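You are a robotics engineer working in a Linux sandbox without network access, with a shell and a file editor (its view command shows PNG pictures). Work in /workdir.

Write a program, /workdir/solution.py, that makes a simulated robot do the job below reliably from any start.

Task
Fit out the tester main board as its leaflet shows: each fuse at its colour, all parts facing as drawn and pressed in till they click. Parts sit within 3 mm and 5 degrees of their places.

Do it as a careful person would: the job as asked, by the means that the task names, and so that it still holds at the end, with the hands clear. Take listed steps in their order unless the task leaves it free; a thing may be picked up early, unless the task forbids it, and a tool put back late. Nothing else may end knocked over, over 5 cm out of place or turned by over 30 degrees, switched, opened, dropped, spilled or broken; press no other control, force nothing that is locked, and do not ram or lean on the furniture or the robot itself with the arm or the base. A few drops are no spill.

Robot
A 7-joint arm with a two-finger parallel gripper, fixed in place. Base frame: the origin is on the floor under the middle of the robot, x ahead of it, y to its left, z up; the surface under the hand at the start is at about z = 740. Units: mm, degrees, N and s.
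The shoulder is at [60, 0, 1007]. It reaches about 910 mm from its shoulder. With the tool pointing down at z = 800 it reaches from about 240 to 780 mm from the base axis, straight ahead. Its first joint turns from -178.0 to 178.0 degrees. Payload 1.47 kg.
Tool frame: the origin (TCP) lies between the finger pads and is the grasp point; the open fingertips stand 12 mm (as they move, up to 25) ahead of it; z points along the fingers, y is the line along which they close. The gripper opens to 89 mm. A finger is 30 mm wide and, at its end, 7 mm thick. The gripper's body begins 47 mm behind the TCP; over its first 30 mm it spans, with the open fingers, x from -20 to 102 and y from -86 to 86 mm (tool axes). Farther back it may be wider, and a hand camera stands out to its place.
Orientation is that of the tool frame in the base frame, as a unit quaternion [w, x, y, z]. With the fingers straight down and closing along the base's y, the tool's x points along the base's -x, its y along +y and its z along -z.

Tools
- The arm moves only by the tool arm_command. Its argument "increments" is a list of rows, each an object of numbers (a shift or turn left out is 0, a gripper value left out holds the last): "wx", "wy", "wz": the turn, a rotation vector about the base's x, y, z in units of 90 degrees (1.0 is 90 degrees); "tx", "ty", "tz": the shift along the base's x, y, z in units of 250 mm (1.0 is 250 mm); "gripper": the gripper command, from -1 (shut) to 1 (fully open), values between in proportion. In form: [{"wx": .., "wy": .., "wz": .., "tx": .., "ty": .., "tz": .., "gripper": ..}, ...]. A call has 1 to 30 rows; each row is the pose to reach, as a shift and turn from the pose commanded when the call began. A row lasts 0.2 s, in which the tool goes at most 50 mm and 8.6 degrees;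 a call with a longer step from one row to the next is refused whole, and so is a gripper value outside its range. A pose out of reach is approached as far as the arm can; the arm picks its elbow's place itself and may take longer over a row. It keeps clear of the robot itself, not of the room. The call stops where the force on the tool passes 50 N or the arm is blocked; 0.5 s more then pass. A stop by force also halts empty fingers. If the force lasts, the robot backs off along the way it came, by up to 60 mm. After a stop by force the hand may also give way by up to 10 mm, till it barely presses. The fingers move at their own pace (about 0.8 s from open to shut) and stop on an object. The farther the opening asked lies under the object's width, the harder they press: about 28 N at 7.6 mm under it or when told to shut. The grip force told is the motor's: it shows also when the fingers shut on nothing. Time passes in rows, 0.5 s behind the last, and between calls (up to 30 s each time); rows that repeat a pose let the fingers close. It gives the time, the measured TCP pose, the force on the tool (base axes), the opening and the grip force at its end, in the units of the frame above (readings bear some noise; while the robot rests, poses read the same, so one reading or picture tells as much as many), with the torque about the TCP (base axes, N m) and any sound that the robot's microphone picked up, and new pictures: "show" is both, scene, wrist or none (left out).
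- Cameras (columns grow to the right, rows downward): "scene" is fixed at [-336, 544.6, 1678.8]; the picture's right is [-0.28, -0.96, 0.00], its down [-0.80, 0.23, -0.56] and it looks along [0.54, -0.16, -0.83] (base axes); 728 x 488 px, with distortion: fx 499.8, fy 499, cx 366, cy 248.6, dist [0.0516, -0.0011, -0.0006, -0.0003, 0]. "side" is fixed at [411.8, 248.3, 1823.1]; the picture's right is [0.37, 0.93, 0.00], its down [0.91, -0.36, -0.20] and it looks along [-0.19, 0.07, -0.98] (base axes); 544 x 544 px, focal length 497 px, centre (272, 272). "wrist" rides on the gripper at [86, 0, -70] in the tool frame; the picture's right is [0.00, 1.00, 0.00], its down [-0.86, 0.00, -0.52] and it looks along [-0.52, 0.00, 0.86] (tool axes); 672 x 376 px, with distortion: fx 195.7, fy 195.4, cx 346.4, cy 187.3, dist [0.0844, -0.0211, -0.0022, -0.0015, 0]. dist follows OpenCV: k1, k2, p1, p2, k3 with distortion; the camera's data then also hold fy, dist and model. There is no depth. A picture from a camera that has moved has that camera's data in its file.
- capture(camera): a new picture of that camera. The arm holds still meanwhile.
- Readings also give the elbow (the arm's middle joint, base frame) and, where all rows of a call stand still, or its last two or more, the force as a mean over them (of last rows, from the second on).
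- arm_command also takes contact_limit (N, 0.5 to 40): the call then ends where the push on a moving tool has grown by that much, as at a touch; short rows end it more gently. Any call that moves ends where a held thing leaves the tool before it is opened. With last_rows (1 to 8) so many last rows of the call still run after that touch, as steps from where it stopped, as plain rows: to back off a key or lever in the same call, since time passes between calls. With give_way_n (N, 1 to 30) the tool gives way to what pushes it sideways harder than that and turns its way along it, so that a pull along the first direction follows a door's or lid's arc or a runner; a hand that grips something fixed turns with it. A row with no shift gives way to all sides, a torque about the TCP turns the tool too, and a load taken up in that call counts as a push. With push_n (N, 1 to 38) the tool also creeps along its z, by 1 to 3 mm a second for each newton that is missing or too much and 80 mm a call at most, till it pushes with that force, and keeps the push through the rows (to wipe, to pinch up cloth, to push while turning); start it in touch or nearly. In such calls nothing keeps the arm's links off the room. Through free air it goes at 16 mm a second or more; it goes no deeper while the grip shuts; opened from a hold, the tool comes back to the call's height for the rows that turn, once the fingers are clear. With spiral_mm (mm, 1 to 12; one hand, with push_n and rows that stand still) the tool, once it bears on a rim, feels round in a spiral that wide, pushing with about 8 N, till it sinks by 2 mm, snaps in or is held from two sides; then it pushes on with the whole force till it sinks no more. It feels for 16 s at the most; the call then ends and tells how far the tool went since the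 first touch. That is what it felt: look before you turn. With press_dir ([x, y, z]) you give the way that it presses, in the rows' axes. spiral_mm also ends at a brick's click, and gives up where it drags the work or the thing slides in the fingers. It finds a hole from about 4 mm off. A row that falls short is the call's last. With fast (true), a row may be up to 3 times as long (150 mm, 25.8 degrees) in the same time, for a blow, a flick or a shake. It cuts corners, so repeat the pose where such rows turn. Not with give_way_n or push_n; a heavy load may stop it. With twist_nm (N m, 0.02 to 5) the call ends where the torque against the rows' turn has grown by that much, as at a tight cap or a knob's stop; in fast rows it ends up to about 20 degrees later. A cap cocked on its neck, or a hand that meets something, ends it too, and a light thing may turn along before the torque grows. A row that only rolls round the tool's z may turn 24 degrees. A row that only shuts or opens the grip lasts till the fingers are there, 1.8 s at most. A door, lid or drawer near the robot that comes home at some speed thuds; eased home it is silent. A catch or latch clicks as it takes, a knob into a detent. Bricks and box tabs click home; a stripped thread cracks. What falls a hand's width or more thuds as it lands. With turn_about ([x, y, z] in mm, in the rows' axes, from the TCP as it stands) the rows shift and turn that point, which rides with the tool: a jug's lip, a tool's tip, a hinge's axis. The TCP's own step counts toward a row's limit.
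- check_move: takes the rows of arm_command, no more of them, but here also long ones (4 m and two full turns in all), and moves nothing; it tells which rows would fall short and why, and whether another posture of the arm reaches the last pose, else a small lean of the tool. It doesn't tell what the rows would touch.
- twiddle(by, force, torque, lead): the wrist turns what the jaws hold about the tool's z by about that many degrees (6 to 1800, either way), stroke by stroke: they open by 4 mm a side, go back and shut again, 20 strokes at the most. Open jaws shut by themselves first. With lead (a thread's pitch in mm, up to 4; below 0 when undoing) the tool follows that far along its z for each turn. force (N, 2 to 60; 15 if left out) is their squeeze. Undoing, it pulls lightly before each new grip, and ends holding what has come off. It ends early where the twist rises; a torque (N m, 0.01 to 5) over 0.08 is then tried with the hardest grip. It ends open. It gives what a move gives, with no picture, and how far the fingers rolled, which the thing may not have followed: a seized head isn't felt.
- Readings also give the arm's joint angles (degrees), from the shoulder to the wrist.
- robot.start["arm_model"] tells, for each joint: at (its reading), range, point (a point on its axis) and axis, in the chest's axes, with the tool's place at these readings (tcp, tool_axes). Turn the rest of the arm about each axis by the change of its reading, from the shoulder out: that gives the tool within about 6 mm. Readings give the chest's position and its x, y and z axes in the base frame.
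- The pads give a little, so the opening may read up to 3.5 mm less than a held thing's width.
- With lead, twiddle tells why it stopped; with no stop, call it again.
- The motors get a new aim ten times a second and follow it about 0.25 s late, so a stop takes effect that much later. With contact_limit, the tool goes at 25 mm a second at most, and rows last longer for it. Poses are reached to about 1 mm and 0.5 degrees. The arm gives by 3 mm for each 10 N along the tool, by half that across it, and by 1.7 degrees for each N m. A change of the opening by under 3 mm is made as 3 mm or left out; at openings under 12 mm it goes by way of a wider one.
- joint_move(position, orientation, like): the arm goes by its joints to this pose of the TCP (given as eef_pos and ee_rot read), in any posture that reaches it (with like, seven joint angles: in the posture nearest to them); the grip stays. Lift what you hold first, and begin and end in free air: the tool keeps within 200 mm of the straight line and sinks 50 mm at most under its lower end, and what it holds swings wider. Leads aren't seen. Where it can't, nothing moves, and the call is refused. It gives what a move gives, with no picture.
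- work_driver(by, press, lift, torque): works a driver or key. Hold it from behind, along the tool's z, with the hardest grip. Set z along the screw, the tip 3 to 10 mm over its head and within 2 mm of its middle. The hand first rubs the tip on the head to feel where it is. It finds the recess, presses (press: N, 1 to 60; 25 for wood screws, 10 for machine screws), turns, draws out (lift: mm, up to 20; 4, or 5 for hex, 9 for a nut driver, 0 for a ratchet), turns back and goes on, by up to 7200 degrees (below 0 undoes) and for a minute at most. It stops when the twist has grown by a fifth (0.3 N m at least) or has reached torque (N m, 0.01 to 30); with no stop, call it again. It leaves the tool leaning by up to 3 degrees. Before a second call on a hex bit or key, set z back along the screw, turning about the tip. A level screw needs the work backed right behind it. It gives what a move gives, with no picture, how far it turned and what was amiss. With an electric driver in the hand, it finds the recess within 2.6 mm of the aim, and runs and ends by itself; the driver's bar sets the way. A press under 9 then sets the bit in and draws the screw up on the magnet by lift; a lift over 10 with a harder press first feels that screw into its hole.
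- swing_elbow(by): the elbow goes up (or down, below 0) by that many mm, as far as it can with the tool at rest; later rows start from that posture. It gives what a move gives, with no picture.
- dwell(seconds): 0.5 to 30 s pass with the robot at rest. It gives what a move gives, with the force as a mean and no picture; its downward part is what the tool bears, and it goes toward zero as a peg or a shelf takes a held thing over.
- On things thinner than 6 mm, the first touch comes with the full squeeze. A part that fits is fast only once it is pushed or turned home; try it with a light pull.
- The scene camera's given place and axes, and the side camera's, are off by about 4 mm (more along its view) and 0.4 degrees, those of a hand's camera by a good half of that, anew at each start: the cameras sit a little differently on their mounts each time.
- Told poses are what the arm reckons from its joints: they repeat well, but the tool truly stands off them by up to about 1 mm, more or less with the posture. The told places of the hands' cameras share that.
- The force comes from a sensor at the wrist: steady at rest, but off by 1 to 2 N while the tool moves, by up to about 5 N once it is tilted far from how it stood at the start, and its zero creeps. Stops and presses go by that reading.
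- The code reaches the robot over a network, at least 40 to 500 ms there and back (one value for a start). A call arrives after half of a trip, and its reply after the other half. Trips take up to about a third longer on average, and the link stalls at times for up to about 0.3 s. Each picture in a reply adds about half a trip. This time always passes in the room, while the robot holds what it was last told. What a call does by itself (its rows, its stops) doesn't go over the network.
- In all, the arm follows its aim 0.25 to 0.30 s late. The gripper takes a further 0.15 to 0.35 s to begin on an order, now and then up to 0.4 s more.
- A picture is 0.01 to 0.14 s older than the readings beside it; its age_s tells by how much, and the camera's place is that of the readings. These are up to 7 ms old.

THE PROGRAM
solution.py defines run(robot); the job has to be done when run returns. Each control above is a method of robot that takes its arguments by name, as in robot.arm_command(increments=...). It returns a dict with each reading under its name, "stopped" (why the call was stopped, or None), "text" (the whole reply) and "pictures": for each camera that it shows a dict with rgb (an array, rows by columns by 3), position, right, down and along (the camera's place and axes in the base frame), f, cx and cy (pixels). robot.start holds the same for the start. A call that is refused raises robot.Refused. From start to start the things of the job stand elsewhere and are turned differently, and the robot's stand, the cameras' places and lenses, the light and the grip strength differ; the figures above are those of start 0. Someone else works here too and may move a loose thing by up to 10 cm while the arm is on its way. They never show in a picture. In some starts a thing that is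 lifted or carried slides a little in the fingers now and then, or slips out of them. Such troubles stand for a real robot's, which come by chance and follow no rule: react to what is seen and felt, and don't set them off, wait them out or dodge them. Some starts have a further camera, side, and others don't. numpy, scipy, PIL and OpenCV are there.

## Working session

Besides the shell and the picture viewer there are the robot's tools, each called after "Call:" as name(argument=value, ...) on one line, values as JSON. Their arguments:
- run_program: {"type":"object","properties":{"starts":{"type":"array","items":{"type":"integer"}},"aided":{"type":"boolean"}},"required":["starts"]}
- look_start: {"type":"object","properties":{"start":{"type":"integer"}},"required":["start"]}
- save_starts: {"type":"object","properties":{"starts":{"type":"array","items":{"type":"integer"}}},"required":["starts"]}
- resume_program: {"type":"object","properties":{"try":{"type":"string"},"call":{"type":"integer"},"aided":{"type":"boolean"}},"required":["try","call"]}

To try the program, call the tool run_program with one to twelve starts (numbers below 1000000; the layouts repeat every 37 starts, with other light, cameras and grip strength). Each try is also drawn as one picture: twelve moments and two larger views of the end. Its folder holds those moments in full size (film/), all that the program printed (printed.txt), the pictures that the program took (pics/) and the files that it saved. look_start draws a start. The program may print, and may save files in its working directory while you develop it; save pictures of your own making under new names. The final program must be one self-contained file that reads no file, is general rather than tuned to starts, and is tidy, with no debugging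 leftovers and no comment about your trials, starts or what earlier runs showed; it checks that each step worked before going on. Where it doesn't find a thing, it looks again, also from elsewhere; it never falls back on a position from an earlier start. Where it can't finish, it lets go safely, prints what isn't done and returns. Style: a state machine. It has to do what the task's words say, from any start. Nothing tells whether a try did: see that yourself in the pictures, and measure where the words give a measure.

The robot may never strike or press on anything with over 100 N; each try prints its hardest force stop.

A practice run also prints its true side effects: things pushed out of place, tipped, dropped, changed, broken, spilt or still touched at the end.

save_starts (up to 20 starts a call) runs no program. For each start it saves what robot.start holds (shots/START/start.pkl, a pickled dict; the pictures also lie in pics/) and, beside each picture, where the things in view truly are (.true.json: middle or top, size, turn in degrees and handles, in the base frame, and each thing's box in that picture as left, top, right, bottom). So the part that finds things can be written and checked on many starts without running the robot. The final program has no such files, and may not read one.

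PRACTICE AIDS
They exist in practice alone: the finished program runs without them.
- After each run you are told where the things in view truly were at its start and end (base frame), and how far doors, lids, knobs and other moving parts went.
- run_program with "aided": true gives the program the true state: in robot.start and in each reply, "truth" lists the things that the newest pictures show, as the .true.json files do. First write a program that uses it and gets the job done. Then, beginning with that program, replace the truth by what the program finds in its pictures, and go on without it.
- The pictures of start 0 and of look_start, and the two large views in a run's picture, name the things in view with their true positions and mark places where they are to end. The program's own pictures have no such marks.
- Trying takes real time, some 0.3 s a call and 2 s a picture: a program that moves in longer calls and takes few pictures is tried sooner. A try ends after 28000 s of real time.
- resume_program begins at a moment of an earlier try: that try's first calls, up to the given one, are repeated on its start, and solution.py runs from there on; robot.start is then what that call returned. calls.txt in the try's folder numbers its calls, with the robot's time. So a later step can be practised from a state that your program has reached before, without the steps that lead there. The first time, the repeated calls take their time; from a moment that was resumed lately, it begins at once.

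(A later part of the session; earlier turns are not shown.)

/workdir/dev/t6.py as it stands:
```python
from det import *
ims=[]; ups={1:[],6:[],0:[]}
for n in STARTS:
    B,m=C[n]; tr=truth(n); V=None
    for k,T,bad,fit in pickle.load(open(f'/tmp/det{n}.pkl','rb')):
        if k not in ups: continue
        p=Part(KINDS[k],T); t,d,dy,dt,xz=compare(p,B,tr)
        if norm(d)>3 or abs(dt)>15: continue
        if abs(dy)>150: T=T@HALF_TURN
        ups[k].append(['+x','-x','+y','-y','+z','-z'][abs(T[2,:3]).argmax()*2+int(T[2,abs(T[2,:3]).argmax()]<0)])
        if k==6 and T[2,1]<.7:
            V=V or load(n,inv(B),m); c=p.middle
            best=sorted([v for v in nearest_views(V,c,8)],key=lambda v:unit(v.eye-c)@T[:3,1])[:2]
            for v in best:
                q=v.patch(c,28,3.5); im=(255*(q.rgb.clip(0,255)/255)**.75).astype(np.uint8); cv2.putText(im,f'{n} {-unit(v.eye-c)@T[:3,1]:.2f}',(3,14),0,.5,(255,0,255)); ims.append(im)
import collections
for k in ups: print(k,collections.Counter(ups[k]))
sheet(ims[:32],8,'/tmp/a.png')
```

```bash
cd /workdir; ls runs | tail -30; cat /tmp/t6.py; cat /tmp/t4.py
```

```text
Wedged fuse hang tests: start 9 creeps 0.012 mm/s/N quietly (foam share ~1N); starts 1, 7: gripped fuse chatters, slides 10-22 mm in the pads (1 rose 3.5mm per try). Seams run along foam y.
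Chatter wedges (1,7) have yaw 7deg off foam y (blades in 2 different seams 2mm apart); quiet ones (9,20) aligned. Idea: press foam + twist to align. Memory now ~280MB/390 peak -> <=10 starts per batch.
022_start9
023_start9
024_start9
025_start20
026_start20
027_start20
027_start5
027_start7
028_start37
028_start39
028_start40
028_start41
028_start42
028_start43
028_start45
028_start47
028_start48
028_start49
028_start50
028_start51
029_start48
030_start7
031_start7
032_start51
033_start51
034_start1
035_start9
036_start1
037_start7
038_start7
def _where(j,p):
    v=j.circle(p.middle,3); j.scene.revise(v,p.middle); p=min(j.scene.parts,key=lambda q:norm(q.middle-p.middle)+99*(q.kind is not p.kind))
    F=j.scene.foams[0][1]; print('part',p.middle.round(1),p.pose[2,:3].round(2),round(p.fit.quality,1),'foam',F[:2,3].round(),rotvec(F[:3,:3]).round(1)); return p
def run(robot):
    import os
    s=os.getcwd().split("_")[-1]; name=('027_' if s=='start7' else '022_')+s; n=22 if s=='start7' else int([l for l in open(f"/workdir/runs/{name}/log.txt") if "confirm" in l][-1].split()[1])
    j=_restore(robot,name,n); a=j.arm; p=j.part; j.scene.confirm(p,a.look()); P=p.pose
    print(p.middle.round(1),(inv(j.scene.foams[0][1])@P)[:3,3].round(1),rotvec((inv(j.scene.foams[0][1])@P)[:3,:3]).round())
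    opts=[P@pose(about(Z,y)@DOWNWARD,(0,0,5+finger_tip(29))) for y in (90,-90)]
    tool=min(opts,key=lambda T:angle_between(T,a.tool)); a.line(lifted(tool,25)); a.grip(42); a.ease_to(tool,4)
    a.reply=robot.dwell(seconds=2); _sh('before',a,tool); print(a.reply['torque'],a.reply.get('mean force'))
    a.grip(0); a.line(lifted(tool,10),4)
    for k in range(4):
        a.reply=robot.dwell(seconds=30); _sh('hang',a,tool); print('   ',a.reply['torque'],a.reply.get('mean force'))
    a.line(tool,3); a.grip(42); a.line(lifted(a.tool,30)); _where(j,p)
def _where(j,p):
    v=j.circle(p.middle,2); pt=j.scene.patches(v,p.middle,p); f=Fit(p.shape,pt,p.pose,FREE); p.pose=f.pose
    print('part',p.middle.round(1),p.pose[2,:3].round(2),round(f.quality,1))
def run(robot):
    j=_restore(robot,'028_start48',23); a=j.arm; p=j.part; g=j.e['grasp']; q0=a.joints; T0=a.tool
    print(p.middle.round(1))
    for rep in range(2):
        tool=p.pose@g['pose']; a.ease_to(tool,4); a.grip(0); a.nudge(np.zeros(3)); z=a.force; _sh('grip',a,tool); print(a.reply['grasp_force'])
        for k in range(8):
            for i in range(6):
                if (a.force-z)[2]<-27 or a.width<5: break
                a.nudge(np.r_[np.clip((a.force-z)[:2]/6,-1,1),2.2])
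            _sh('pull',a,tool)
            a.reply=robot.dwell(seconds=8); _sh('  dwell',a,tool)
            if a.width<5 or (a.tool-tool)[2,3]>14: break
        a.grip(42); a.line(lifted(a.tool,30)); _where(j,p)
        a.grip(42); a.travel(T0,q0,j.relief())
```

```bash
cd /workdir; cat runs/029_start48/printed.txt | cut -c1-150 | head -40; for r in 034_start1 035_start9 036_start1; do echo == $r; cat runs/$r/printed.txt | cut -c1-150 | head -24; done; grep -h "left the" runs/*/log.txt | cut -c1-200 | head -5; cat /tmp/t8.py
```

```text
[-88.1  54.   21.5]
grip [ 0.1 -0.3  0.6 -0.1 -0.2  0.3] [-0.4  0.8  0.9] 27.9 102 
28.0
pull [ 0.1 -0.3  0.8 -0.4 -0.4  0.5] [ -3.4   4.8 -17.3] 27.9 109 
  dwell [ 0.1 -0.2  0.9 -0.5 -0.4  0.7] [ -3.2   4.7 -17. ] 27.9 118 
pull [ 0.1 -0.   1.2 -1.  -0.5  0.6] [ -4.1   6.1 -27.9] 27.9 123 
  dwell [-0.  -0.1  1.5 -1.1 -0.6  0.6] [ -4.    5.9 -27.5] 27.9 131 
pull [-0.  -0.1  1.5 -1.1 -0.6  0.6] [ -4.    5.9 -27.5] 27.9 131 
  dwell [-0.  -0.1  1.7 -1.1 -0.6  0.8] [ -4.    5.7 -27.1] 27.9 140 
pull [-0.  -0.1  1.7 -1.1 -0.6  0.8] [ -4.    5.7 -27.1] 27.9 140 
  dwell [-0.   0.1  1.8 -1.1 -0.6  0.8] [ -3.8   5.4 -26.8] 27.9 149 
pull [-0.   0.1  1.8 -1.1 -0.6  0.8] [ -3.8   5.4 -26.8] 27.9 149 
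  dwell [-0.1 -0.   2.  -1.1 -0.6  0.8] [ -3.7   5.4 -26.6] 27.9 157 
pull [-0.1 -0.   2.  -1.1 -0.6  0.8] [ -3.7   5.4 -26.6] 27.9 157 
  dwell [-0.  -0.1  2.2 -1.1 -0.6  0.8] [ -3.5   5.2 -26.3] 27.9 166 
pull [-0.  -0.1  2.2 -1.1 -0.6  0.8] [ -3.5   5.2 -26.3] 27.9 166 
  dwell [-0.  -0.1  2.3 -1.1 -0.6  0.9] [ -3.5   4.9 -25.9] 27.9 174 
pull [-0.3 -0.2  2.4 -1.2 -0.7  0.9] [ -3.2   4.7 -28.2] 27.9 176 
  dwell [-0.3 -0.2  2.7 -1.2 -0.7  0.9] [ -3.    4.5 -27.9] 27.9 184 
part [-87.7  54.6  23.5] [ 0.03 -0.    1.  ] 3.3
grip [-0.2  0.1 -0.5 -0.1  0.1 -0.1] [-2.2  0.4  0. ] 27.9 202 
27.5
pull [-0.6  0.2 -0.5 -0.4 -0.1  0. ] [ -5.1   4.8 -16.3] 27.9 210 
  dwell [-0.6  0.2 -0.3 -0.4 -0.1  0.1] [ -5.    4.5 -16. ] 27.9 218 
pull [-1.2  0.2  1.4 -1.1 -0.7 -0. ] [ -4.7   4.5 -30.3] 27.9 224 
  dwell [-1.4  0.1  1.7 -1.1 -0.7  0.1] [ -4.7   4.1 -29.9] 27.9 233 
pull [-1.4  0.1  1.7 -1.1 -0.7  0.1] [ -4.7   4.1 -29.9] 27.9 233 
  dwell [-1.4  0.1  1.9 -1.2 -0.8  0.2] [ -4.4   3.7 -29.4] 27.9 242 
pull [-1.4  0.1  1.9 -1.2 -0.8  0.2] [ -4.4   3.7 -29.4] 27.9 242 
  dwell [-1.3 -0.1  2.3 -1.2 -0.8  0.3] [ -4.2   3.4 -28.9] 27.9 250 
pull [-1.3 -0.1  2.3 -1.2 -0.8  0.3] [ -4.2   3.4 -28.9] 27.9 250 
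  dwell [-1.4 -0.2  2.5 -1.2 -0.8  0.3] [ -4.    2.9 -28.5] 27.9 259 
pull [-1.4 -0.2  2.5 -1.2 -0.8  0.3] [ -4.    2.9 -28.5] 27.9 259 
  dwell [-1.3 -0.3  2.7 -1.2 -0.8  0.3] [ -3.9   2.6 -28. ] 27.9 267 
pull [-1.3 -0.3  2.7 -1.2 -0.8  0.3] [ -3.9   2.6 -28. ] 27.9 267 
  dwell [-1.2 -0.3  3.  -1.2 -0.8  0.4] [ -2.8   0.  -25.9] 27.9 276 
pull [-1.2 -0.3  3.1 -1.3 -0.8  0.4] [ -3.8   1.7 -29. ] 27.9 277 
  dwell [-1.2 -0.4  3.3 -1.2 -0.8  0.4] [ -3.7   1.6 -28.8] 27.9 286 
part [-88.2  54.3  24.9] [0.05 0.01 1.  ] 3.4
== 034_start1
[-275.2  -45.7   10.8] [-20.3 -22.1   6.4] [  0.   1. -83.]
before [-0.2  0.1  0.3  0.   0.  -0.2] [-0.2  0.1  0.2] 42.9 90 
[-0.03, -0.02, 0.01] [-0.04, 0.19, 0.2]
hang [-0.  -0.2  9.6 -0.   0.1  0.3] [0.1 0.4 0.1] 0.0 124 
    [-0.04, 0.03, 0.01] [0.27, -0.01, 0.38]
hang [-0.  -0.2  9.6 -0.   0.1  0.3] [-0.1  0.4  0.1] 0.0 154 
    [-0.06, 0.02, 0.01] [0.23, 0.3, 0.09]
hang [-0.  -0.2  9.6 -0.   0.1  0.3] [-0.1  0.4  0.1] 0.0 185 
    [-0.07, 0.03, 0.01] [0.17, 0.36, 0.1]
hang [-0.  -0.2  9.6 -0.   0.1  0.3] [-0.1  0.4  0.1] 0.0 215 
    [-0.06, 0.02, 0.01] [0.12, 0.35, 0.08]
part [-254.9  -40.4   14.3] [-0.01 -0.    1.  ] 4.2 foam [-234.  -18.] [ 0.   0.  -0.9]
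== 035_start9
[-275.8   34.    10.6] [-20.5  57.6   6.2] [  0.  -0. -91.]
before [-0.2 -0.   0.4  0.2  0.1 -0.4] [0.2 0.  0.2] 43.2 95 
[0.03, 0.0, -0.01] [0.04, -0.08, 0.27]
hang [ 0.4 -0.3  9.6 -0.2 -0.1  0.1] [ 0.2  0.2 -0.6] 29.2 129 
    [0.06, 0.03, 0.0] [0.1, -0.08, -0.59]
hang [ 0.4 -0.3  9.6 -0.2 -0.1  0.1] [ 0.1  0.5 -0.7] 29.2 160 
    [0.06, 0.08, 0.0] [0.23, -0.15, -0.73]
hang [ 0.4 -0.3  9.6 -0.2 -0.1  0.1] [ 0.3  0.3 -0.7] 29.2 190 
    [0.09, 0.05, 0.0] [0.18, -0.29, -0.75]
hang [ 0.4 -0.3  9.6 -0.1 -0.2  0.1] [ 0.3  0.1 -0.7] 29.2 221 
    [0.07, 0.02, 0.0] [0.17, -0.32, -0.79]
part [-276.7   34.1   12. ] [-0.01 -0.01  1.  ] 4.0 foam [-254.  -23.] [0.  0.  0.6]
== 036_start1
before [ 0.2 -0.1  0.2] [-0.2  0.2  0. ] [-0.3  0.3  0. ] [-0.03 -0.04  0.01] 20.0 94 
grip [-0.6 -0.1  0.5] [-0.3 -0.   1.2] [ 0.1 -0.6  1.7] [ 0.39 -0.06 -0.09] 8.5 98 
grip [-0.6  0.   0.4] [-0.4 -0.3  1. ] [-0.5  0.2  0.3] [ 0.06 -0.18 -0.03] 8.5 100 
hang [ 0.3 -0.2  7.9] [-0.4 -0.5 -0. ] [-0.7  0.4 -1.2] [-0.09  0.04  0.06] 8.1 103 
Traceback (most recent call last):
  File "solution.py", line 2193, in run
    if k in (0,3,6): a.look(False)
                     ~~~~~~^^^^^^^
  File "solution.py", line 2095, in g
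    if after: after(r,pre,_tm.process_time()-t,*a,**k)
              ~~~~~^^^^^^^^^^^^^^^^^^^^^^^^^^^^^^^^^^^
TypeError: _looked() takes 4 positional arguments but 5 were given
  !! stopped in row 1: the held thing left the tool; the commanded pose is now the measured one [] [-259,148,15.1] w 0.00 F [0.1,1.5,-0.1] [81,56,-4,70,-35,47,-90]
  TROUBLE the fingers missed the controller [-259,148,15.1] w 0.00 stopped in row 1: the held thing left the tool; the commanded pose is now the measured one [81,56,-4,70,-35,47,-90]
  !! stopped in row 3: the held thing left the tool; the commanded pose is now the measured one [] [-109,22.9,83] w 0.00 F [-0.2,-0.1,-0.4] [61,44,-1,74,1,66,14]
  TROUBLE the relay did not come up [-109,22.9,83] w 0.00 stopped in row 3: the held thing left the tool; the commanded pose is now the measured one [61,44,-1,74,1,66,14]
  !! stopped in row 1: the held thing left the tool; the commanded pose is now the measured one [] [-109,22.9,88] w 0.00 F [-0.2,0,-0.3] [61,43,-1,74,1,66,14]
def _where(j,p):
    v=j.circle(p.middle,3); j.scene.revise(v,p.middle); p=min(j.scene.parts,key=lambda q:norm(q.middle-p.middle)+99*(q.kind is not p.kind))
    F=j.scene.foams[0][1]; print('part',p.middle.round(1),p.pose[2,:3].round(2),round(p.fit.quality,1),'foam',F[:2,3].round(),rotvec(F[:3,:3]).round(1),(inv(F)@p.pose)[:3,3].round(1)); return p
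def _st(t,a,ref):
    r=a.reply; R=a.bench[:3,:3].T; print(t,_dev(a.tool,ref).round(1)[:3],a.force.round(1),(R@r['contact_force']).round(1),(R@r['torque']).round(2),a.width,round(r['time']),(r['stopped'] or '')[:30])
def run(robot):
    import os
    s=os.getcwd().split("_")[-1]; name=('027_' if s=='start7' else '022_')+s; n=22 if s=='start7' else int([l for l in open(f"/workdir/runs/{name}/log.txt") if "confirm" in l][-1].split()[1])
    j=_restore(robot,name,n); a=j.arm; p=j.part; j.scene.confirm(p,a.look()); P=p.pose
    opts=[P@pose(about(Z,y)@DOWNWARD,(0,0,5+finger_tip(9))) for y in (0,180)]
    tool=min(opts,key=lambda T:angle_between(T,a.tool)); a.line(lifted(a.tool,10)); a.line(lifted(tool,35)); a.grip(20); a.ease_to(tool,4)
    a.reply=robot.dwell(seconds=1); _st('before',a,tool)
    a.grip(0)
    for k in range(2): a.reply=robot.dwell(seconds=2); _st('grip',a,tool)
    a.line(lifted(tool,8),4)
    for k,t in enumerate((1,2,3,5,10,20,20)):
        a.reply=robot.dwell(seconds=t); _st('hang',a,tool)
        if k in (0,3,6): a.look(False)
        if a.width<4: break
    a.line(tool,3,contact_limit=3); a.grip(20); a.line(lifted(a.tool,30)); _where(j,p)
```

```bash
cd /workdir; grep -n -A12 "PLAN .* fuse" runs/028_start51/log.txt | cut -c1-190 | tail -70; cat src/10_math.py | sed -n 1,80p
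```

```text
203-  confirm 232 False [0,0,0] q [1.6,1.6] a 119
204-  EXAMINE [4.3,-4.7,17.1] [233, 234, 235] cpu1 dropped [('yellow fuse', [4.0, -5.0, 17.0], np.float64(2.4))]
205-    new yellow fuse [4.3,-4.6,17.1] [-0,-0,-1] q 2.40 l 1452
206:[2007s] PLAN yellow fuse [4,-5,17] up[-0.0,-0.0,-1.0] x h6 +14 0>-0 s-2.8 park[200,-115]up[0,0,-1] cpu0
207-  confirm 236 False [0,0,0] q [1.1,0.5] a 115
208-  EXAMINE [4.3,-4.6,17.1] [237, 238, 239] cpu2 dropped [('yellow fuse', [4.0, -5.0, 17.0], np.float64(2.4))]
209-    new yellow fuse [4.5,-3.9,4] [0,0.1,1] q 2.05 l 479
210:[2025s] PLAN yellow fuse [4,-4,4] up[0.0,0.1,1.0] x h7 +14 -2>-8 s0.8 IN 4 cpu1
211-  confirm 240 False [0,0,0] q [-0.9,-0.9] a 28
212-  EXAMINE [4.5,-3.9,4] [241, 242, 243] cpu2 dropped [('yellow fuse', [4.0, -4.0, 4.0], np.float64(2.1))]
213-[2045s] PLAN None cpu0
214-  swing True [8,2,-0,139,0,39,97] [-8,2,16,140,-1,39,98] []
215-SURVEY 19 parts 17 cpu13 missing [] mount [0.2,-0.5,-2.6,0,0.1,0.1]
216:[2117s] PLAN yellow fuse [4,-6,4] up[-0.0,0.1,1.0] x h7 +14 -5>0 s0.8 IN 4 cpu0
217-  confirm 263 False [0,0,0] q [-0.5,-0.5] a 0
218-  EXAMINE [4.2,-5.7,3.8] [264, 265, 266] cpu2 dropped [('yellow fuse', [5.0, -5.0, 4.0], np.float64(2.1))]
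219-    new yellow fuse [4.5,-4.7,17.1] [0,-0,-1] q 2.14 l 1317
220:[2149s] PLAN yellow fuse [4,-5,17] up[0.0,-0.0,-1.0] x h6 +14 0>0 s-2.6 park[200,-115]up[0,0,-1] cpu0
221-  confirm 267 False [0,0,0] q [0.9,0.9] a 122
222-  EXAMINE [4.5,-4.7,17.1] [268, 269, 270] cpu2 dropped [('yellow fuse', [4.0, -5.0, 17.0], np.float64(2.1))]
223-[2169s] PLAN None cpu0
224-[2169s] PLAN terminal block [66,-163,-7] up[-0.0,1.0,0.0] x h10 +14 52>-37 s-0.7 IN 4 cpu3 q 4.50 l 729
225-  swing True [49,2,-25,150,-31,76,161] [30,1,-6,150,-31,76,162] []
226-  confirm 271 True [-0.1,0.7,-0.2] q [4.4,4.4] a 816
227-  inhand 272 [0.3,0.2,0.3,0,-0,0] c 2.17 e 0.56 a 822 w 30.90 [3.9,3.3,3.6,4]
228-  push True 30 from [-0.2,0.2,5.4] to [0,0.1,0.2,-0.4,0.2,0.4] 9s Fmax [-0.1,-2.8,17.3] 
229-[2220s] PLAN terminal block [258,-155,-6] up[0.0,1.0,0.0] x h10 +14 -37>52 s-0.7 park[190,-80]up[0,0,1] cpu2 q 4.50 l 656
230-  confirm 273 True [0.5,-0.2,-0] q [4.8,4.8] a 746
231-  inhand 274 [0.1,0.2,0.1,-0,-0,0] c 2.40 e 0.69 a 476 w 30.90 [3.4,3.2,3.4,3.3]
232-[2251s] PLAN terminal block [190,-80,0] up[0.0,0.0,1.0] x h16 +14 0>0 s4.4 IN -108 cpu1
--
330:[3043s] PLAN yellow fuse [7,-5,10] up[-1.0,-0.0,-0.0] z h5 +4 -7>-8 s-7.4 park[187,-49]up[-1,0,0] cpu1
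331-  EXAMINE [6.9,-4.8,9.6] [331, 332, 333] cpu1 dropped [('yellow fuse', [7.0, -4.0, 7.0], np.float64(1.4))]
332-    new yellow fuse [4.1,-4.6,16.9] [0,-0,-1] q 2.07 l 1294
333:[3052s] PLAN yellow fuse [4,-5,17] up[0.0,-0.0,-1.0] x h5 +14 0>0 s-2.6 park[200,-115]up[0,0,-1] cpu0
334-  confirm 334 False [0,0,0] q [1.4,1.4] a 136
335-  EXAMINE [4.1,-4.6,16.9] [335, 336, 337] cpu1 dropped [('yellow fuse', [4.0, -5.0, 17.0], np.float64(2.1))]
336-    new yellow fuse [4.4,-4.4,17.4] [0,-0,-1] q 2.08 l 1299
337:[3069s] PLAN yellow fuse [4,-4,17] up[0.0,-0.0,-1.0] x h6 +14 0>0 s-2.6 park[200,-115]up[0,0,-1] cpu0
338-  confirm 338 False [0,0,0] q [1.5,1.5] a 126
339-  EXAMINE [4.4,-4.4,17.4] [339, 340, 341] cpu1 dropped [('yellow fuse', [4.0, -5.0, 17.0], np.float64(2.3))]
340-    new yellow fuse [4.3,-5,4.3] [-0,-0,1] q 2.10 l 518
341:[3086s] PLAN yellow fuse [4,-5,4] up[-0.0,-0.0,1.0] x h7 +14 1>0 s0.9 IN 4 cpu0
342-  confirm 342 False [0,0,0] q [0.7,-0.1] a 60
343-  EXAMINE [4.3,-5,4.3] [343, 344, 345] cpu1 dropped [('yellow fuse', [5.0, -4.0, 4.0], np.float64(1.9))]
344-SURVEY 19 parts 17 cpu3 missing [] mount [0.2,-0.5,-2.6,0,0.1,0.1]
345:[3161s] PLAN yellow fuse [4,-5,4] up[0.0,-0.1,1.0] x h7 +14 -4>0 s0.9 IN 4 cpu0
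346-  confirm 365 False [0,0,0] q [-0,-0] a 6
347-  EXAMINE [4,-5.5,4.1] [366, 367, 368] cpu2 dropped [('yellow fuse', [4.0, -6.0, 4.0], np.float64(1.9))]
348-[3178s] PLAN None cpu0
349-SURVEY 19 parts 17 cpu3 missing [] mount [0.2,-0.5,-2.6,0,0.1,0.1]
350:[3235s] PLAN yellow fuse [4,-6,4] up[-0.0,-0.1,1.0] x h6 +14 2>8 s0.6 IN 4 cpu1
351-  confirm 388 False [0,0,0] q [0.7,0.7] a 99
352-  EXAMINE [4.1,-5.9,3.7] [389, 390, 391] cpu2 dropped [('yellow fuse', [4.0, -6.0, 4.0], np.float64(2.0))]
353-[3251s] PLAN None cpu0
354-  swing True [35,2,-2,147,-38,9,50] [16,2,17,146,-40,10,51] []
355-SURVEY 19 parts 17 cpu4 missing [] mount [0.2,-0.5,-2.6,0,0.1,0.1]
356:[3313s] PLAN yellow fuse [4,-5,4] up[-0.0,0.0,1.0] x h7 +14 -2>0 s1.0 IN 4 cpu0
357-  confirm 411 False [0,0,0] q [-0.2,0.2] a 23
358-  EXAMINE [4.2,-5.2,4.5] [412, 413, 414] cpu2 dropped [('yellow fuse', [5.0, -5.0, 4.0], np.float64(2.0))]
359-[3331s] PLAN None cpu0
360-  seat True relay [-0.2,0.3,-0.3,-1.1,-0.8,0.2] q 3.79 rev 0.99 up 1.00 -0.12
361-  seat True controller [0.1,-0.3,0.3,-0.1,1.3,-1.4] q 3.35 rev 0.54 up 0.94 1.09
362-  seat True terminal block [0.1,0.1,0.1,0.3,-0.6,0.1] q 3.17 rev 0.83 up 0.69 5.42
363-  seat True terminal block [0.1,0.3,0,0.7,-1,0.7] q 2.97 rev 0.85 up 0.62 4.05
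364-  seat True terminal block [-0,0.4,0,0.8,-0.5,-0] q 3.15 rev 0.86 up 0.75 1.90
365-  seat True terminal block [0,0.3,-0.1,0.9,-0.4,0.5] q 3.08 rev 0.84 up 0.70 3.68
366-  seat True orange fuse [0.1,0.2,0.2,0.5,-0,0] q 3.57 rev 1.00 up 1.00 0.21
367-  seat True red fuse [-0.5,-0.4,-0.2,-0.8,-0.3,0.4] q 2.73 rev 1.00 up 1.03 0.17
368-  seat True green fuse [-0.5,-0,-0.5,-0.4,-0.5,0.1] q 2.75 rev 1.00 up 1.00 0.07
"""Fits out the tester main board: load modules, relays, fuses, terminal blocks, controller.

Lengths are in mm, angles in degrees, poses are 4 x 4 matrices. Once the board is found, all is
reckoned in the bench frame: origin in the middle of the board's top face, x along its rows,
y toward the leaflet, z up. A part's frame has the same axes when the part is seated; its
origin is in the middle of the face that then rests on the socket.
"""
import itertools
from functools import cached_property, lru_cache

import cv2
import numpy as np
from numpy.linalg import inv, norm
from scipy.spatial import ConvexHull
from scipy.spatial.transform import Rotation

X, Y, Z = np.eye(3)


# ---------------------------------------------------------------- geometry

def unit(v):
    return v / (norm(v, axis=-1, keepdims=True) + 1e-12)


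def turn(w):
    """Rotation matrices of rotation vectors."""
    w = np.radians(np.asarray(w, float))
    a = norm(w, axis=-1)[..., None, None] + 1e-12
    k = np.cross(np.eye(3), w[..., None, :]) / a
    return np.eye(3) + np.sin(a) * k + (1 - np.cos(a)) * k @ k


def about(axis, angle):
    return turn(np.multiply.outer(angle, axis))


def swing(a, b):
    """The least rotation that takes direction a to direction b."""
    axis = np.cross(a, b)
    return about(unit(axis + 1e-9 * np.cross(a, (0.3, 0.5, 0.8))), np.degrees(np.arctan2(norm(axis), a @ b)))


def rotvec(R):
    return Rotation.from_matrix(R).as_rotvec(degrees=True)


def angle_between(A, B):
    """Angle between the orientations of poses."""
    trace = (A[..., :3, :3] * B[..., :3, :3]).sum((-1, -2))
    return np.degrees(np.arccos(np.clip((trace - 1) / 2, -1, 1)))


def pose(R=np.eye(3), p=(0, 0, 0)):
    R, p = np.asarray(R, float), np.asarray(p, float)
    T = np.zeros(np.broadcast_shapes(R.shape[:-2], p.shape[:-1]) + (4, 4))
    T[..., :3, :3], T[..., :3, 3], T[..., 3, 3] = R, p, 1
    return T


def apply(T, points):
    return points @ T[..., :3, :3].swapaxes(-1, -2) + T[..., None, :3, 3]


def lifted(T, height):
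    return pose(p=np.multiply.outer(height, Z)) @ T


def nudged(T, change, pivot=(0, 0, 0)):
    """Poses shifted by change[:3] and turned by change[3:] about their own point `pivot`."""
    change = np.asarray(change, float)
    R = turn(change[..., 3:]) @ T[..., :3, :3]
    return pose(R, T[..., :3, 3] + change[..., :3] + (T[..., :3, :3] - R) @ pivot)


def grid(*axes):
    return np.stack(np.meshgrid(*axes, indexing="ij"), -1).reshape(-1, len(axes)).astype(float)
```

```bash
cd /workdir; grep -n "yellow" runs/028_start51/log.txt | head -3 | cut -c1-150; sed -n 160,202p runs/028_start51/log.txt | cut -c1-190; echo; grep -h -A6 "fuse.* IN " runs/028_start{37,39,41,42,43,47,48}/log.txt | grep -E "fuse.* IN |push|SPIRAL|PRESS" | cut -c1-150 | head -70
```

```text
100:[1087s] PLAN yellow fuse [-175,62,-11] up[0.0,1.0,0.1] x h6 +4 -26>-26 s-6.8 park[-353,64]up[0,1,0] cpu2 q 4.12 l 3108
103:[1118s] PLAN yellow fuse [-355,60,-11] up[0.0,1.0,0.1] x h11 +14 -3>-3 s-2.3 park[-365,134]up[0,1,0] cpu1
106:[1143s] PLAN yellow fuse [-365,130,-11] up[0.0,1.0,0.1] x h9 +14 4>4 s-4.1 park[-359,97]up[0,1,0] cpu1
    new yellow fuse [4.4,-5.3,4.1] [-0,-0,1] q 2.18 l 520
[1655s] PLAN yellow fuse [4,-5,4] up[-0.0,-0.0,1.0] x h7 +14 1>0 s0.9 IN 4 cpu0
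  confirm 154 False [0,0,0] q [0.4,0.1] a 94
  EXAMINE [4.4,-5.3,4.1] [155, 156, 157] cpu2 dropped [('yellow fuse', [4.0, -5.0, 4.0], np.float64(2.1))]
    new yellow fuse [4.3,-4.1,4.3] [0,0.1,1] q 2.12 l 554
[1673s] PLAN yellow fuse [4,-4,4] up[0.0,0.1,1.0] x h7 +14 -2>-8 s0.9 IN 4 cpu1
  confirm 158 False [0,0,0] q [-0.4,-0.4] a 8
  EXAMINE [4.3,-4.1,4.3] [159, 160, 161] cpu1 dropped [('yellow fuse', [4.0, -5.0, 5.0], np.float64(2.3))]
    new yellow fuse [4.1,-5.3,4.5] [0,-0,1] q 2.33 l 558
[1689s] PLAN yellow fuse [4,-5,5] up[0.0,-0.0,1.0] x h7 +14 1>0 s1.0 IN 4 cpu0
  confirm 162 False [0,0,0] q [-0.1,0.1] a 68
  EXAMINE [4.1,-5.3,4.5] [163, 164, 165] cpu2 dropped [('yellow fuse', [4.0, -5.0, 4.0], np.float64(2.2))]
    new yellow fuse [4.6,-4.5,4.2] [-0,-0.1,1] q 2.09 l 601
SURVEY 19 parts 17 cpu6 missing [] mount [0.2,-0.5,-2.6,0,0.1,0.1]
[1775s] PLAN yellow fuse [5,-5,4] up[-0.0,-0.1,1.0] x h7 +14 -4>-8 s0.8 IN 4 cpu0
  confirm 185 False [0,0,0] q [-0.1,-0.1] a 11
  EXAMINE [4.6,-4.5,4.2] [186, 187, 188] cpu1 dropped [('yellow fuse', [5.0, -4.0, 4.0], np.float64(2.1))]
    new yellow fuse [4.4,-4.5,17] [0,-0,-1] q 2.24 l 1376
[1794s] PLAN yellow fuse [4,-5,17] up[0.0,-0.0,-1.0] x h5 +14 0>0 s-2.6 park[200,-115]up[0,0,-1] cpu0
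  confirm 189 False [0,0,0] q [1.4,1.4] a 130
  EXAMINE [4.4,-4.5,17] [190, 191, 192] cpu1 dropped [('yellow fuse', [4.0, -5.0, 17.0], np.float64(2.2))]
    new yellow fuse [4.7,-5.4,3.4] [0,0,1] q 2.05 l 428
[1811s] PLAN yellow fuse [5,-5,3] up[0.0,0.0,1.0] x h7 +14 -2>0 s0.7 IN 4 cpu0
  confirm 193 False [0,0,0] q [-0.9,-1.1] a 10
  EXAMINE [4.7,-5.4,3.4] [194, 195, 196] cpu1 dropped [('yellow fuse', [5.0, -6.0, 4.0], np.float64(2.1))]
    new yellow fuse [4.4,-4.9,17.1] [-0,0,-1] q 2.10 l 1260
[1827s] PLAN yellow fuse [4,-5,17] up[-0.0,0.0,-1.0] x h6 +14 -1>0 s-2.5 park[200,-115]up[0,0,-1] cpu0
  confirm 197 False [0,0,0] q [1,1] a 133
  EXAMINE [4.4,-4.9,17.1] [198, 199, 200] cpu1 dropped [('yellow fuse', [4.0, -5.0, 17.0], np.float64(2.2))]
    new yellow fuse [4.4,-4.7,17.1] [-0,-0,-1] q 2.34 l 1406
[1844s] PLAN yellow fuse [4,-5,17] up[-0.0,-0.0,-1.0] x h6 +14 0>-0 s-2.8 park[200,-115]up[0,0,-1] cpu0
  confirm 201 False [0,0,0] q [1.3,1.3] a 119
  EXAMINE [4.4,-4.7,17.1] [202, 203, 204] cpu2 dropped [('yellow fuse', [4.0, -5.0, 17.0], np.float64(2.5))]
    new yellow fuse [4.1,-4.9,16.5] [0,-0,-1] q 2.42 l 1393
[1860s] PLAN yellow fuse [4,-5,16] up[0.0,-0.0,-1.0] x h5 +14 0>0 s-2.6 park[200,-115]up[0,0,-1] cpu0
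  confirm 205 False [0,0,0] q [0.9,0.9] a 123
  EXAMINE [4.1,-4.9,16.5] [206, 207, 208] cpu1 dropped [('yellow fuse', [4.0, -5.0, 17.0], np.float64(2.2))]
SURVEY 19 parts 17 cpu10 missing [] mount [0.2,-0.5,-2.6,0,0.1,0.1]
[1954s] PLAN yellow fuse [4,-6,4] up[0.0,0.1,1.0] x h7 +14 -4>0 s0.9 IN 4 cpu0
  confirm 228 False [0,0,0] q [-0,-0] a 24
  EXAMINE [4.1,-6.1,4.3] [229, 230, 231] cpu2 dropped [('yellow fuse', [5.0, -5.0, 4.0], np.float64(2.0))]
    new yellow fuse [4.3,-4.7,17.1] [-0,-0,-1] q 2.20 l 1357
[1988s] PLAN yellow fuse [4,-5,17] up[-0.0,-0.0,-1.0] x h6 +14 0>-0 s-2.8 park[200,-115]up[0,0,-1] cpu0

[844s] PLAN red fuse [-287,-15,10] up[-0.0,-0.0,1.0] x h12 +14 1>0 s3.7 IN -52 cpu1 q 3.89 l 2086
  push True 30 from [-0.1,-0.2,5.8] to [-0.4,-0.4,-0.6,0.1,0.2,-0.1] 12s Fmax [1.1,-3.8,13.8] 
[990s] PLAN yellow fuse [-60,-130,-11] up[0.0,1.0,0.1] x h7 +14 49>-37 s-1.8 IN 4 cpu2
  push True 30 from [0.4,-0.5,6.7] to [-0,-0.2,0.6,0.3,-0.2,-0] 10s Fmax [0.5,-2.4,14.5] 
[1050s] PLAN green fuse [-120,-130,-11] up[0.0,1.0,0.1] x h7 +14 42>-45 s-2.0 IN -108 cpu1
  push True 30 from [0.1,0.1,6.6] to [-0,0.4,-0.1,0.2,0.1,0.3] 12s Fmax [1.2,-2.6,14.2] 
[1139s] PLAN orange fuse [-85,-130,-11] up[0.0,1.0,0.1] x h7 +14 49>-37 s-2.3 IN 60 cpu0
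[1181s] PLAN orange fuse [170,-120,-11] up[0.0,1.0,0.1] x h7 +14 49>-37 s-2.7 IN 60 cpu0
  push True 30 from [-0.1,0.2,6.9] to [-0.1,0.7,1.5,-0.2,0,0.2] 10s Fmax [1,-3.2,13.7] 
[814s] PLAN red fuse [-287,-15,10] up[0.0,0.0,1.0] x h12 +14 1>0 s3.7 IN -52 cpu2 q 3.96 l 1849
  push True 30 from [-0.4,-0.4,6.6] to [-0.4,-0.7,-0.2,0.4,-0.2,0.3] 11s Fmax [0.8,-2.9,13.7] 
[976s] PLAN orange fuse [-355,-125,-11] up[0.0,1.0,0.1] x h7 +14 49>-37 s-2.9 IN 60 cpu1
  push True 30 from [0.2,0.4,7] to [0.2,0.7,1.8,0.1,-0.2,0] 9s Fmax [-0.7,-3,13.6] 
[1094s] PLAN green fuse [-155,-125,-11] up[0.0,1.0,0.1] x h7 +14 42>-45 s-3.4 IN -108 cpu1
  push True 30 from [-0.1,0,5.8] to [0.1,0.6,-0.5,0.1,0.2,0.3] 11s Fmax [0.6,-2.6,15.8] 
[1221s] PLAN yellow fuse [-78,-126,-11] up[-0.0,1.0,0.1] x h7 +14 49>-37 s-2.4 IN 4 cpu0
[1261s] PLAN yellow fuse [170,-125,-11] up[0.0,1.0,0.1] x h8 +14 57>-30 s-3.2 IN 4 cpu0
  push True 30 from [-1,-0,6.8] to [-0.6,0.2,0.5,0.1,0.1,0.1] 9s Fmax [0.8,-3.3,14.4] 
[941s] PLAN orange fuse [-289,-54,2] up[0.0,0.4,0.9] x h9 +14 -6>15 s2.5 IN 60 cpu2 q 2.74 l 901
[946s] PLAN orange fuse [-287,-57,2] up[0.0,0.4,0.9] x h9 +14 -6>15 s2.5 IN 60 cpu2 q 2.74 l 901
  replan orange fuse [-287,-57,2] up[0.0,0.4,0.9] x h9 +14 -41>-20 s1.6 IN 60
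  push False 30 from [-0.1,1,5.3] to [0,0.4,-3.1,-0.2,0.4,-0.2] 6s Fmax [-0.2,-0,0.4] 
  PRESS False 32 from [-0.8,0.1,7.9] to [0,0.5,-4.8,0,0,0] 8s Fmax [-0,0,0] 
[1072s] PLAN green fuse [-223,-52,10] up[0.0,0.0,1.0] x h12 +14 0>0 s3.7 IN -108 cpu3 q 3.54 l 1641
  push True 30 from [0.1,-0.5,5.6] to [-0.4,-0.4,-0.6,-0,-0,0.2] 10s Fmax [1.2,-1.7,13.2] 
[1199s] PLAN orange fuse [75,-130,-11] up[0.0,1.0,0.1] x h7 +14 49>-37 s-3.4 IN 60 cpu1
  push True 30 from [0.2,-0.4,5.7] to [-0.4,0.5,-0.6,0.2,-0.2,0.1] 10s Fmax [0.8,-2.3,15.8] 
[1259s] PLAN red fuse [-155,-125,-11] up[0.0,-1.0,0.1] x h6 +14 42>-45 s-3.8 IN -52 cpu1
  push True 30 from [-0.3,0.1,6.7] to [-0.3,0.4,-0.2,0.1,0.3,-0] 12s Fmax [0.9,-2.4,15.7] 
[1341s] PLAN yellow fuse [160,-125,-11] up[0.0,-1.0,0.1] x h7 +14 57>-30 s-2.7 IN 4 cpu0
  push False 8 from [-0.3,0.1,13.9] to [-0.3,-0.2,11.8,-0,-0,-0.2] 6s Fmax [1.3,-3.5,8.1] 
  SPIRAL False  from [-0.3,-0.2,11.8] to [-0.1,-1.7,5,1.9,-0.1,0.2] 3s Fmax   it sank and bears again, or is h
  push True 30 from [-0.1,-1.7,5] to [-0.5,-1.4,0.4,1.9,-0.1,0.2] 8s Fmax [0.7,-2.9,13] 
[1073s] PLAN green fuse [-223,-52,10] up[0.0,0.0,1.0] x h12 +14 0>0 s3.7 IN -108 cpu1 q 3.52 l 1775
  push True 30 from [-0.5,-0.9,6.1] to [-0.7,-1,-0.1,0.2,0.3,-0.1] 14s Fmax [1.5,-3,15.4] 
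[1125s] PLAN red fuse [-287,-15,10] up[0.0,0.0,1.0] x h12 +14 1>0 s3.7 IN -52 cpu2 q 3.84 l 1898
  push True 30 from [-0.4,-1,5.2] to [-0.4,-0.9,-0.8,0.2,-0.2,0.3] 12s Fmax [0.7,-2.4,14.7] 
[1213s] PLAN orange fuse [-15,-130,-11] up[0.0,-1.0,0.1] x h7 +14 64>-23 s-2.5 IN 60 cpu1
  push True 30 from [-0.2,0.4,6.6] to [-0.5,-0,-0.1,0.7,0.1,0] 12s Fmax [0.7,-3.2,15.7] 
[1322s] PLAN yellow fuse [-159,52,-11] up[-0.0,1.0,0.1] x h6 +14 42>-45 s-3.2 IN 4 cpu0
  push False 8 from [0.3,0.3,13.9] to [-0.6,-0.1,12.5,-0.1,-0.2,-0.1] 7s Fmax [0.9,-3,9.8] 
  SPIRAL False  from [-0.6,-0.1,12.5] to [-1.5,-3.5,-1.1,1.3,0.2,0.9] 9s Fmax   it sank and bears again, or is h
  push False 30 from [-1.5,-3.5,-1.1] to [-1.3,-3.5,-3.5,1.5,0.1,0.9] 14s Fmax [0.9,-4,20.7] 
[1449s] PLAN yellow fuse [-65,-130,-11] up[0.0,1.0,0.1] x h7 +14 -34>52 s-5.2 IN 4 cpu0
[1487s] PLAN yellow fuse [5,-130,-11] up[0.0,1.0,0.1] x h7 +14 49>-37 s-2.9 IN 4 cpu0
  push True 30 from [-0.3,-0.5,6.7] to [-0.4,-0.4,0.2,0,-0.3,0.1] 13s Fmax [0.5,-2.1,15.6] 
[1482s] PLAN red fuse [-30,-130,-11] up[0.0,-1.0,0.1] x h6 +14 42>-45 s-1.8 IN -52 cpu2
  push True 30 from [0.1,-0.6,6.7] to [-0.4,-0.2,-0.1,0.4,-0.1,-0.1] 9s Fmax [1,-2.3,13.9] 
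[1535s] PLAN orange fuse [-90,-130,-11] up[0.0,1.0,0.1] x h7 +14 49>-37 s-2.2 IN 60 cpu1
  push False 8 from [-0.4,0.2,14.5] to [0.4,-0.6,11.5,-0,0,0.1] 6s Fmax [0.2,-3.3,8.2] 
[1648s] PLAN yellow fuse [-90,-130,-11] up[0.0,-1.0,0.1] x h7 +14 57>-30 s-2.0 IN 4 cpu1
  push True 30 from [0.1,-0.7,7] to [-0.2,-0.6,1,-0,0,-0.2] 10s Fmax [1.2,-2.8,15.1] 
[1701s] PLAN green fuse [-155,-125,-11] up[0.0,-1.0,0.1] x h6 +14 42>-45 s-3.6 IN -108 cpu0
  push True 30 from [0.5,-0.3,6.4] to [0.2,0.4,-0,0.2,0,0.4] 10s Fmax [1.9,-2.3,14.1] 
[1102s] PLAN red fuse [-287,-15,10] up[0.0,-0.0,1.0] x h12 +14 0>0 s3.7 IN -52 cpu1 q 3.91 l 2083
  push False 8 from [0.4,0,14.8] to [-0.4,-1,9.2,0.3,0.2,0.1] 9s Fmax [0.7,-2.5,9.4] 
  SPIRAL False  from [-0.4,-1,9.2] to [-1,-0.2,3.5,-0.7,-0.4,-0.3] 18s Fmax  
  push True 30 from [-1,-0.2,3.5] to [-0.6,-0.5,-0.5,-0.4,-0.1,-0.1] 7s Fmax [3.6,-6.8,15.9] 
[1230s] PLAN green fuse [-35,-130,-11] up[0.0,-1.0,0.1] x h6 +14 -34>53 s-2.0 IN -108 cpu1
  push True 30 from [-0.1,0.7,5.2] to [0,0.4,-1.3,0,0.1,-0] 12s Fmax [1.6,-2.4,15.5] 
[1289s] PLAN yellow fuse [-131,-105,-10] up[-0.0,1.0,0.0] x h6 +14 50>-37 s-2.5 IN 4 cpu1 q 3.96 l 2974
  push False 8 from [0.3,-0.7,13.9] to [-0,-1.4,11.2,-0,0.3,-0.1] 7s Fmax [0.8,-3.5,8.4] 
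  SPIRAL False  from [-0,-1.4,11.2] to [-0.2,-1.3,2.6,2.2,0.3,-0] 18s Fmax  
[1422s] PLAN orange fuse [-155,-125,-11] up[0.0,-1.0,0.1] x h6 +14 42>-45 s-4.5 IN 60 cpu0
  push True 30 from [-0.4,0.4,5.9] to [-0.6,0.4,-0.4,0.1,-0,0.1] 12s Fmax [0.8,-3.1,15.4] 
[1675s] PLAN yellow fuse [-223,-15,10] up[-0.0,-0.0,1.0] x h12 +14 1>0 s3.7 IN 4 cpu1 q 4.44 l 2209
  push True 30 from [0.1,0.9,5.9] to [0.2,0.8,0.2,0.1,0.6,0.1] 9s Fmax [0.5,-2.7,14] 
[1724s] PLAN orange fuse [-287,-52,10] up[0.0,0.0,1.0] x h12 +14 1>0 s3.6 IN 60 cpu1 q 4.28 l 2068
  push True 30 from [0.1,-0.4,6] to [0,-0.5,-0.3,0.2,0.1,-0.3] 9s Fmax [1.2,-2.7,14.7] 
[1762s] PLAN green fuse [-146,-105,-10] up[-0.0,1.0,0.0] x h6 +14 42>-45 s-1.8 IN -108 cpu2 q 3.75 l 2875
```

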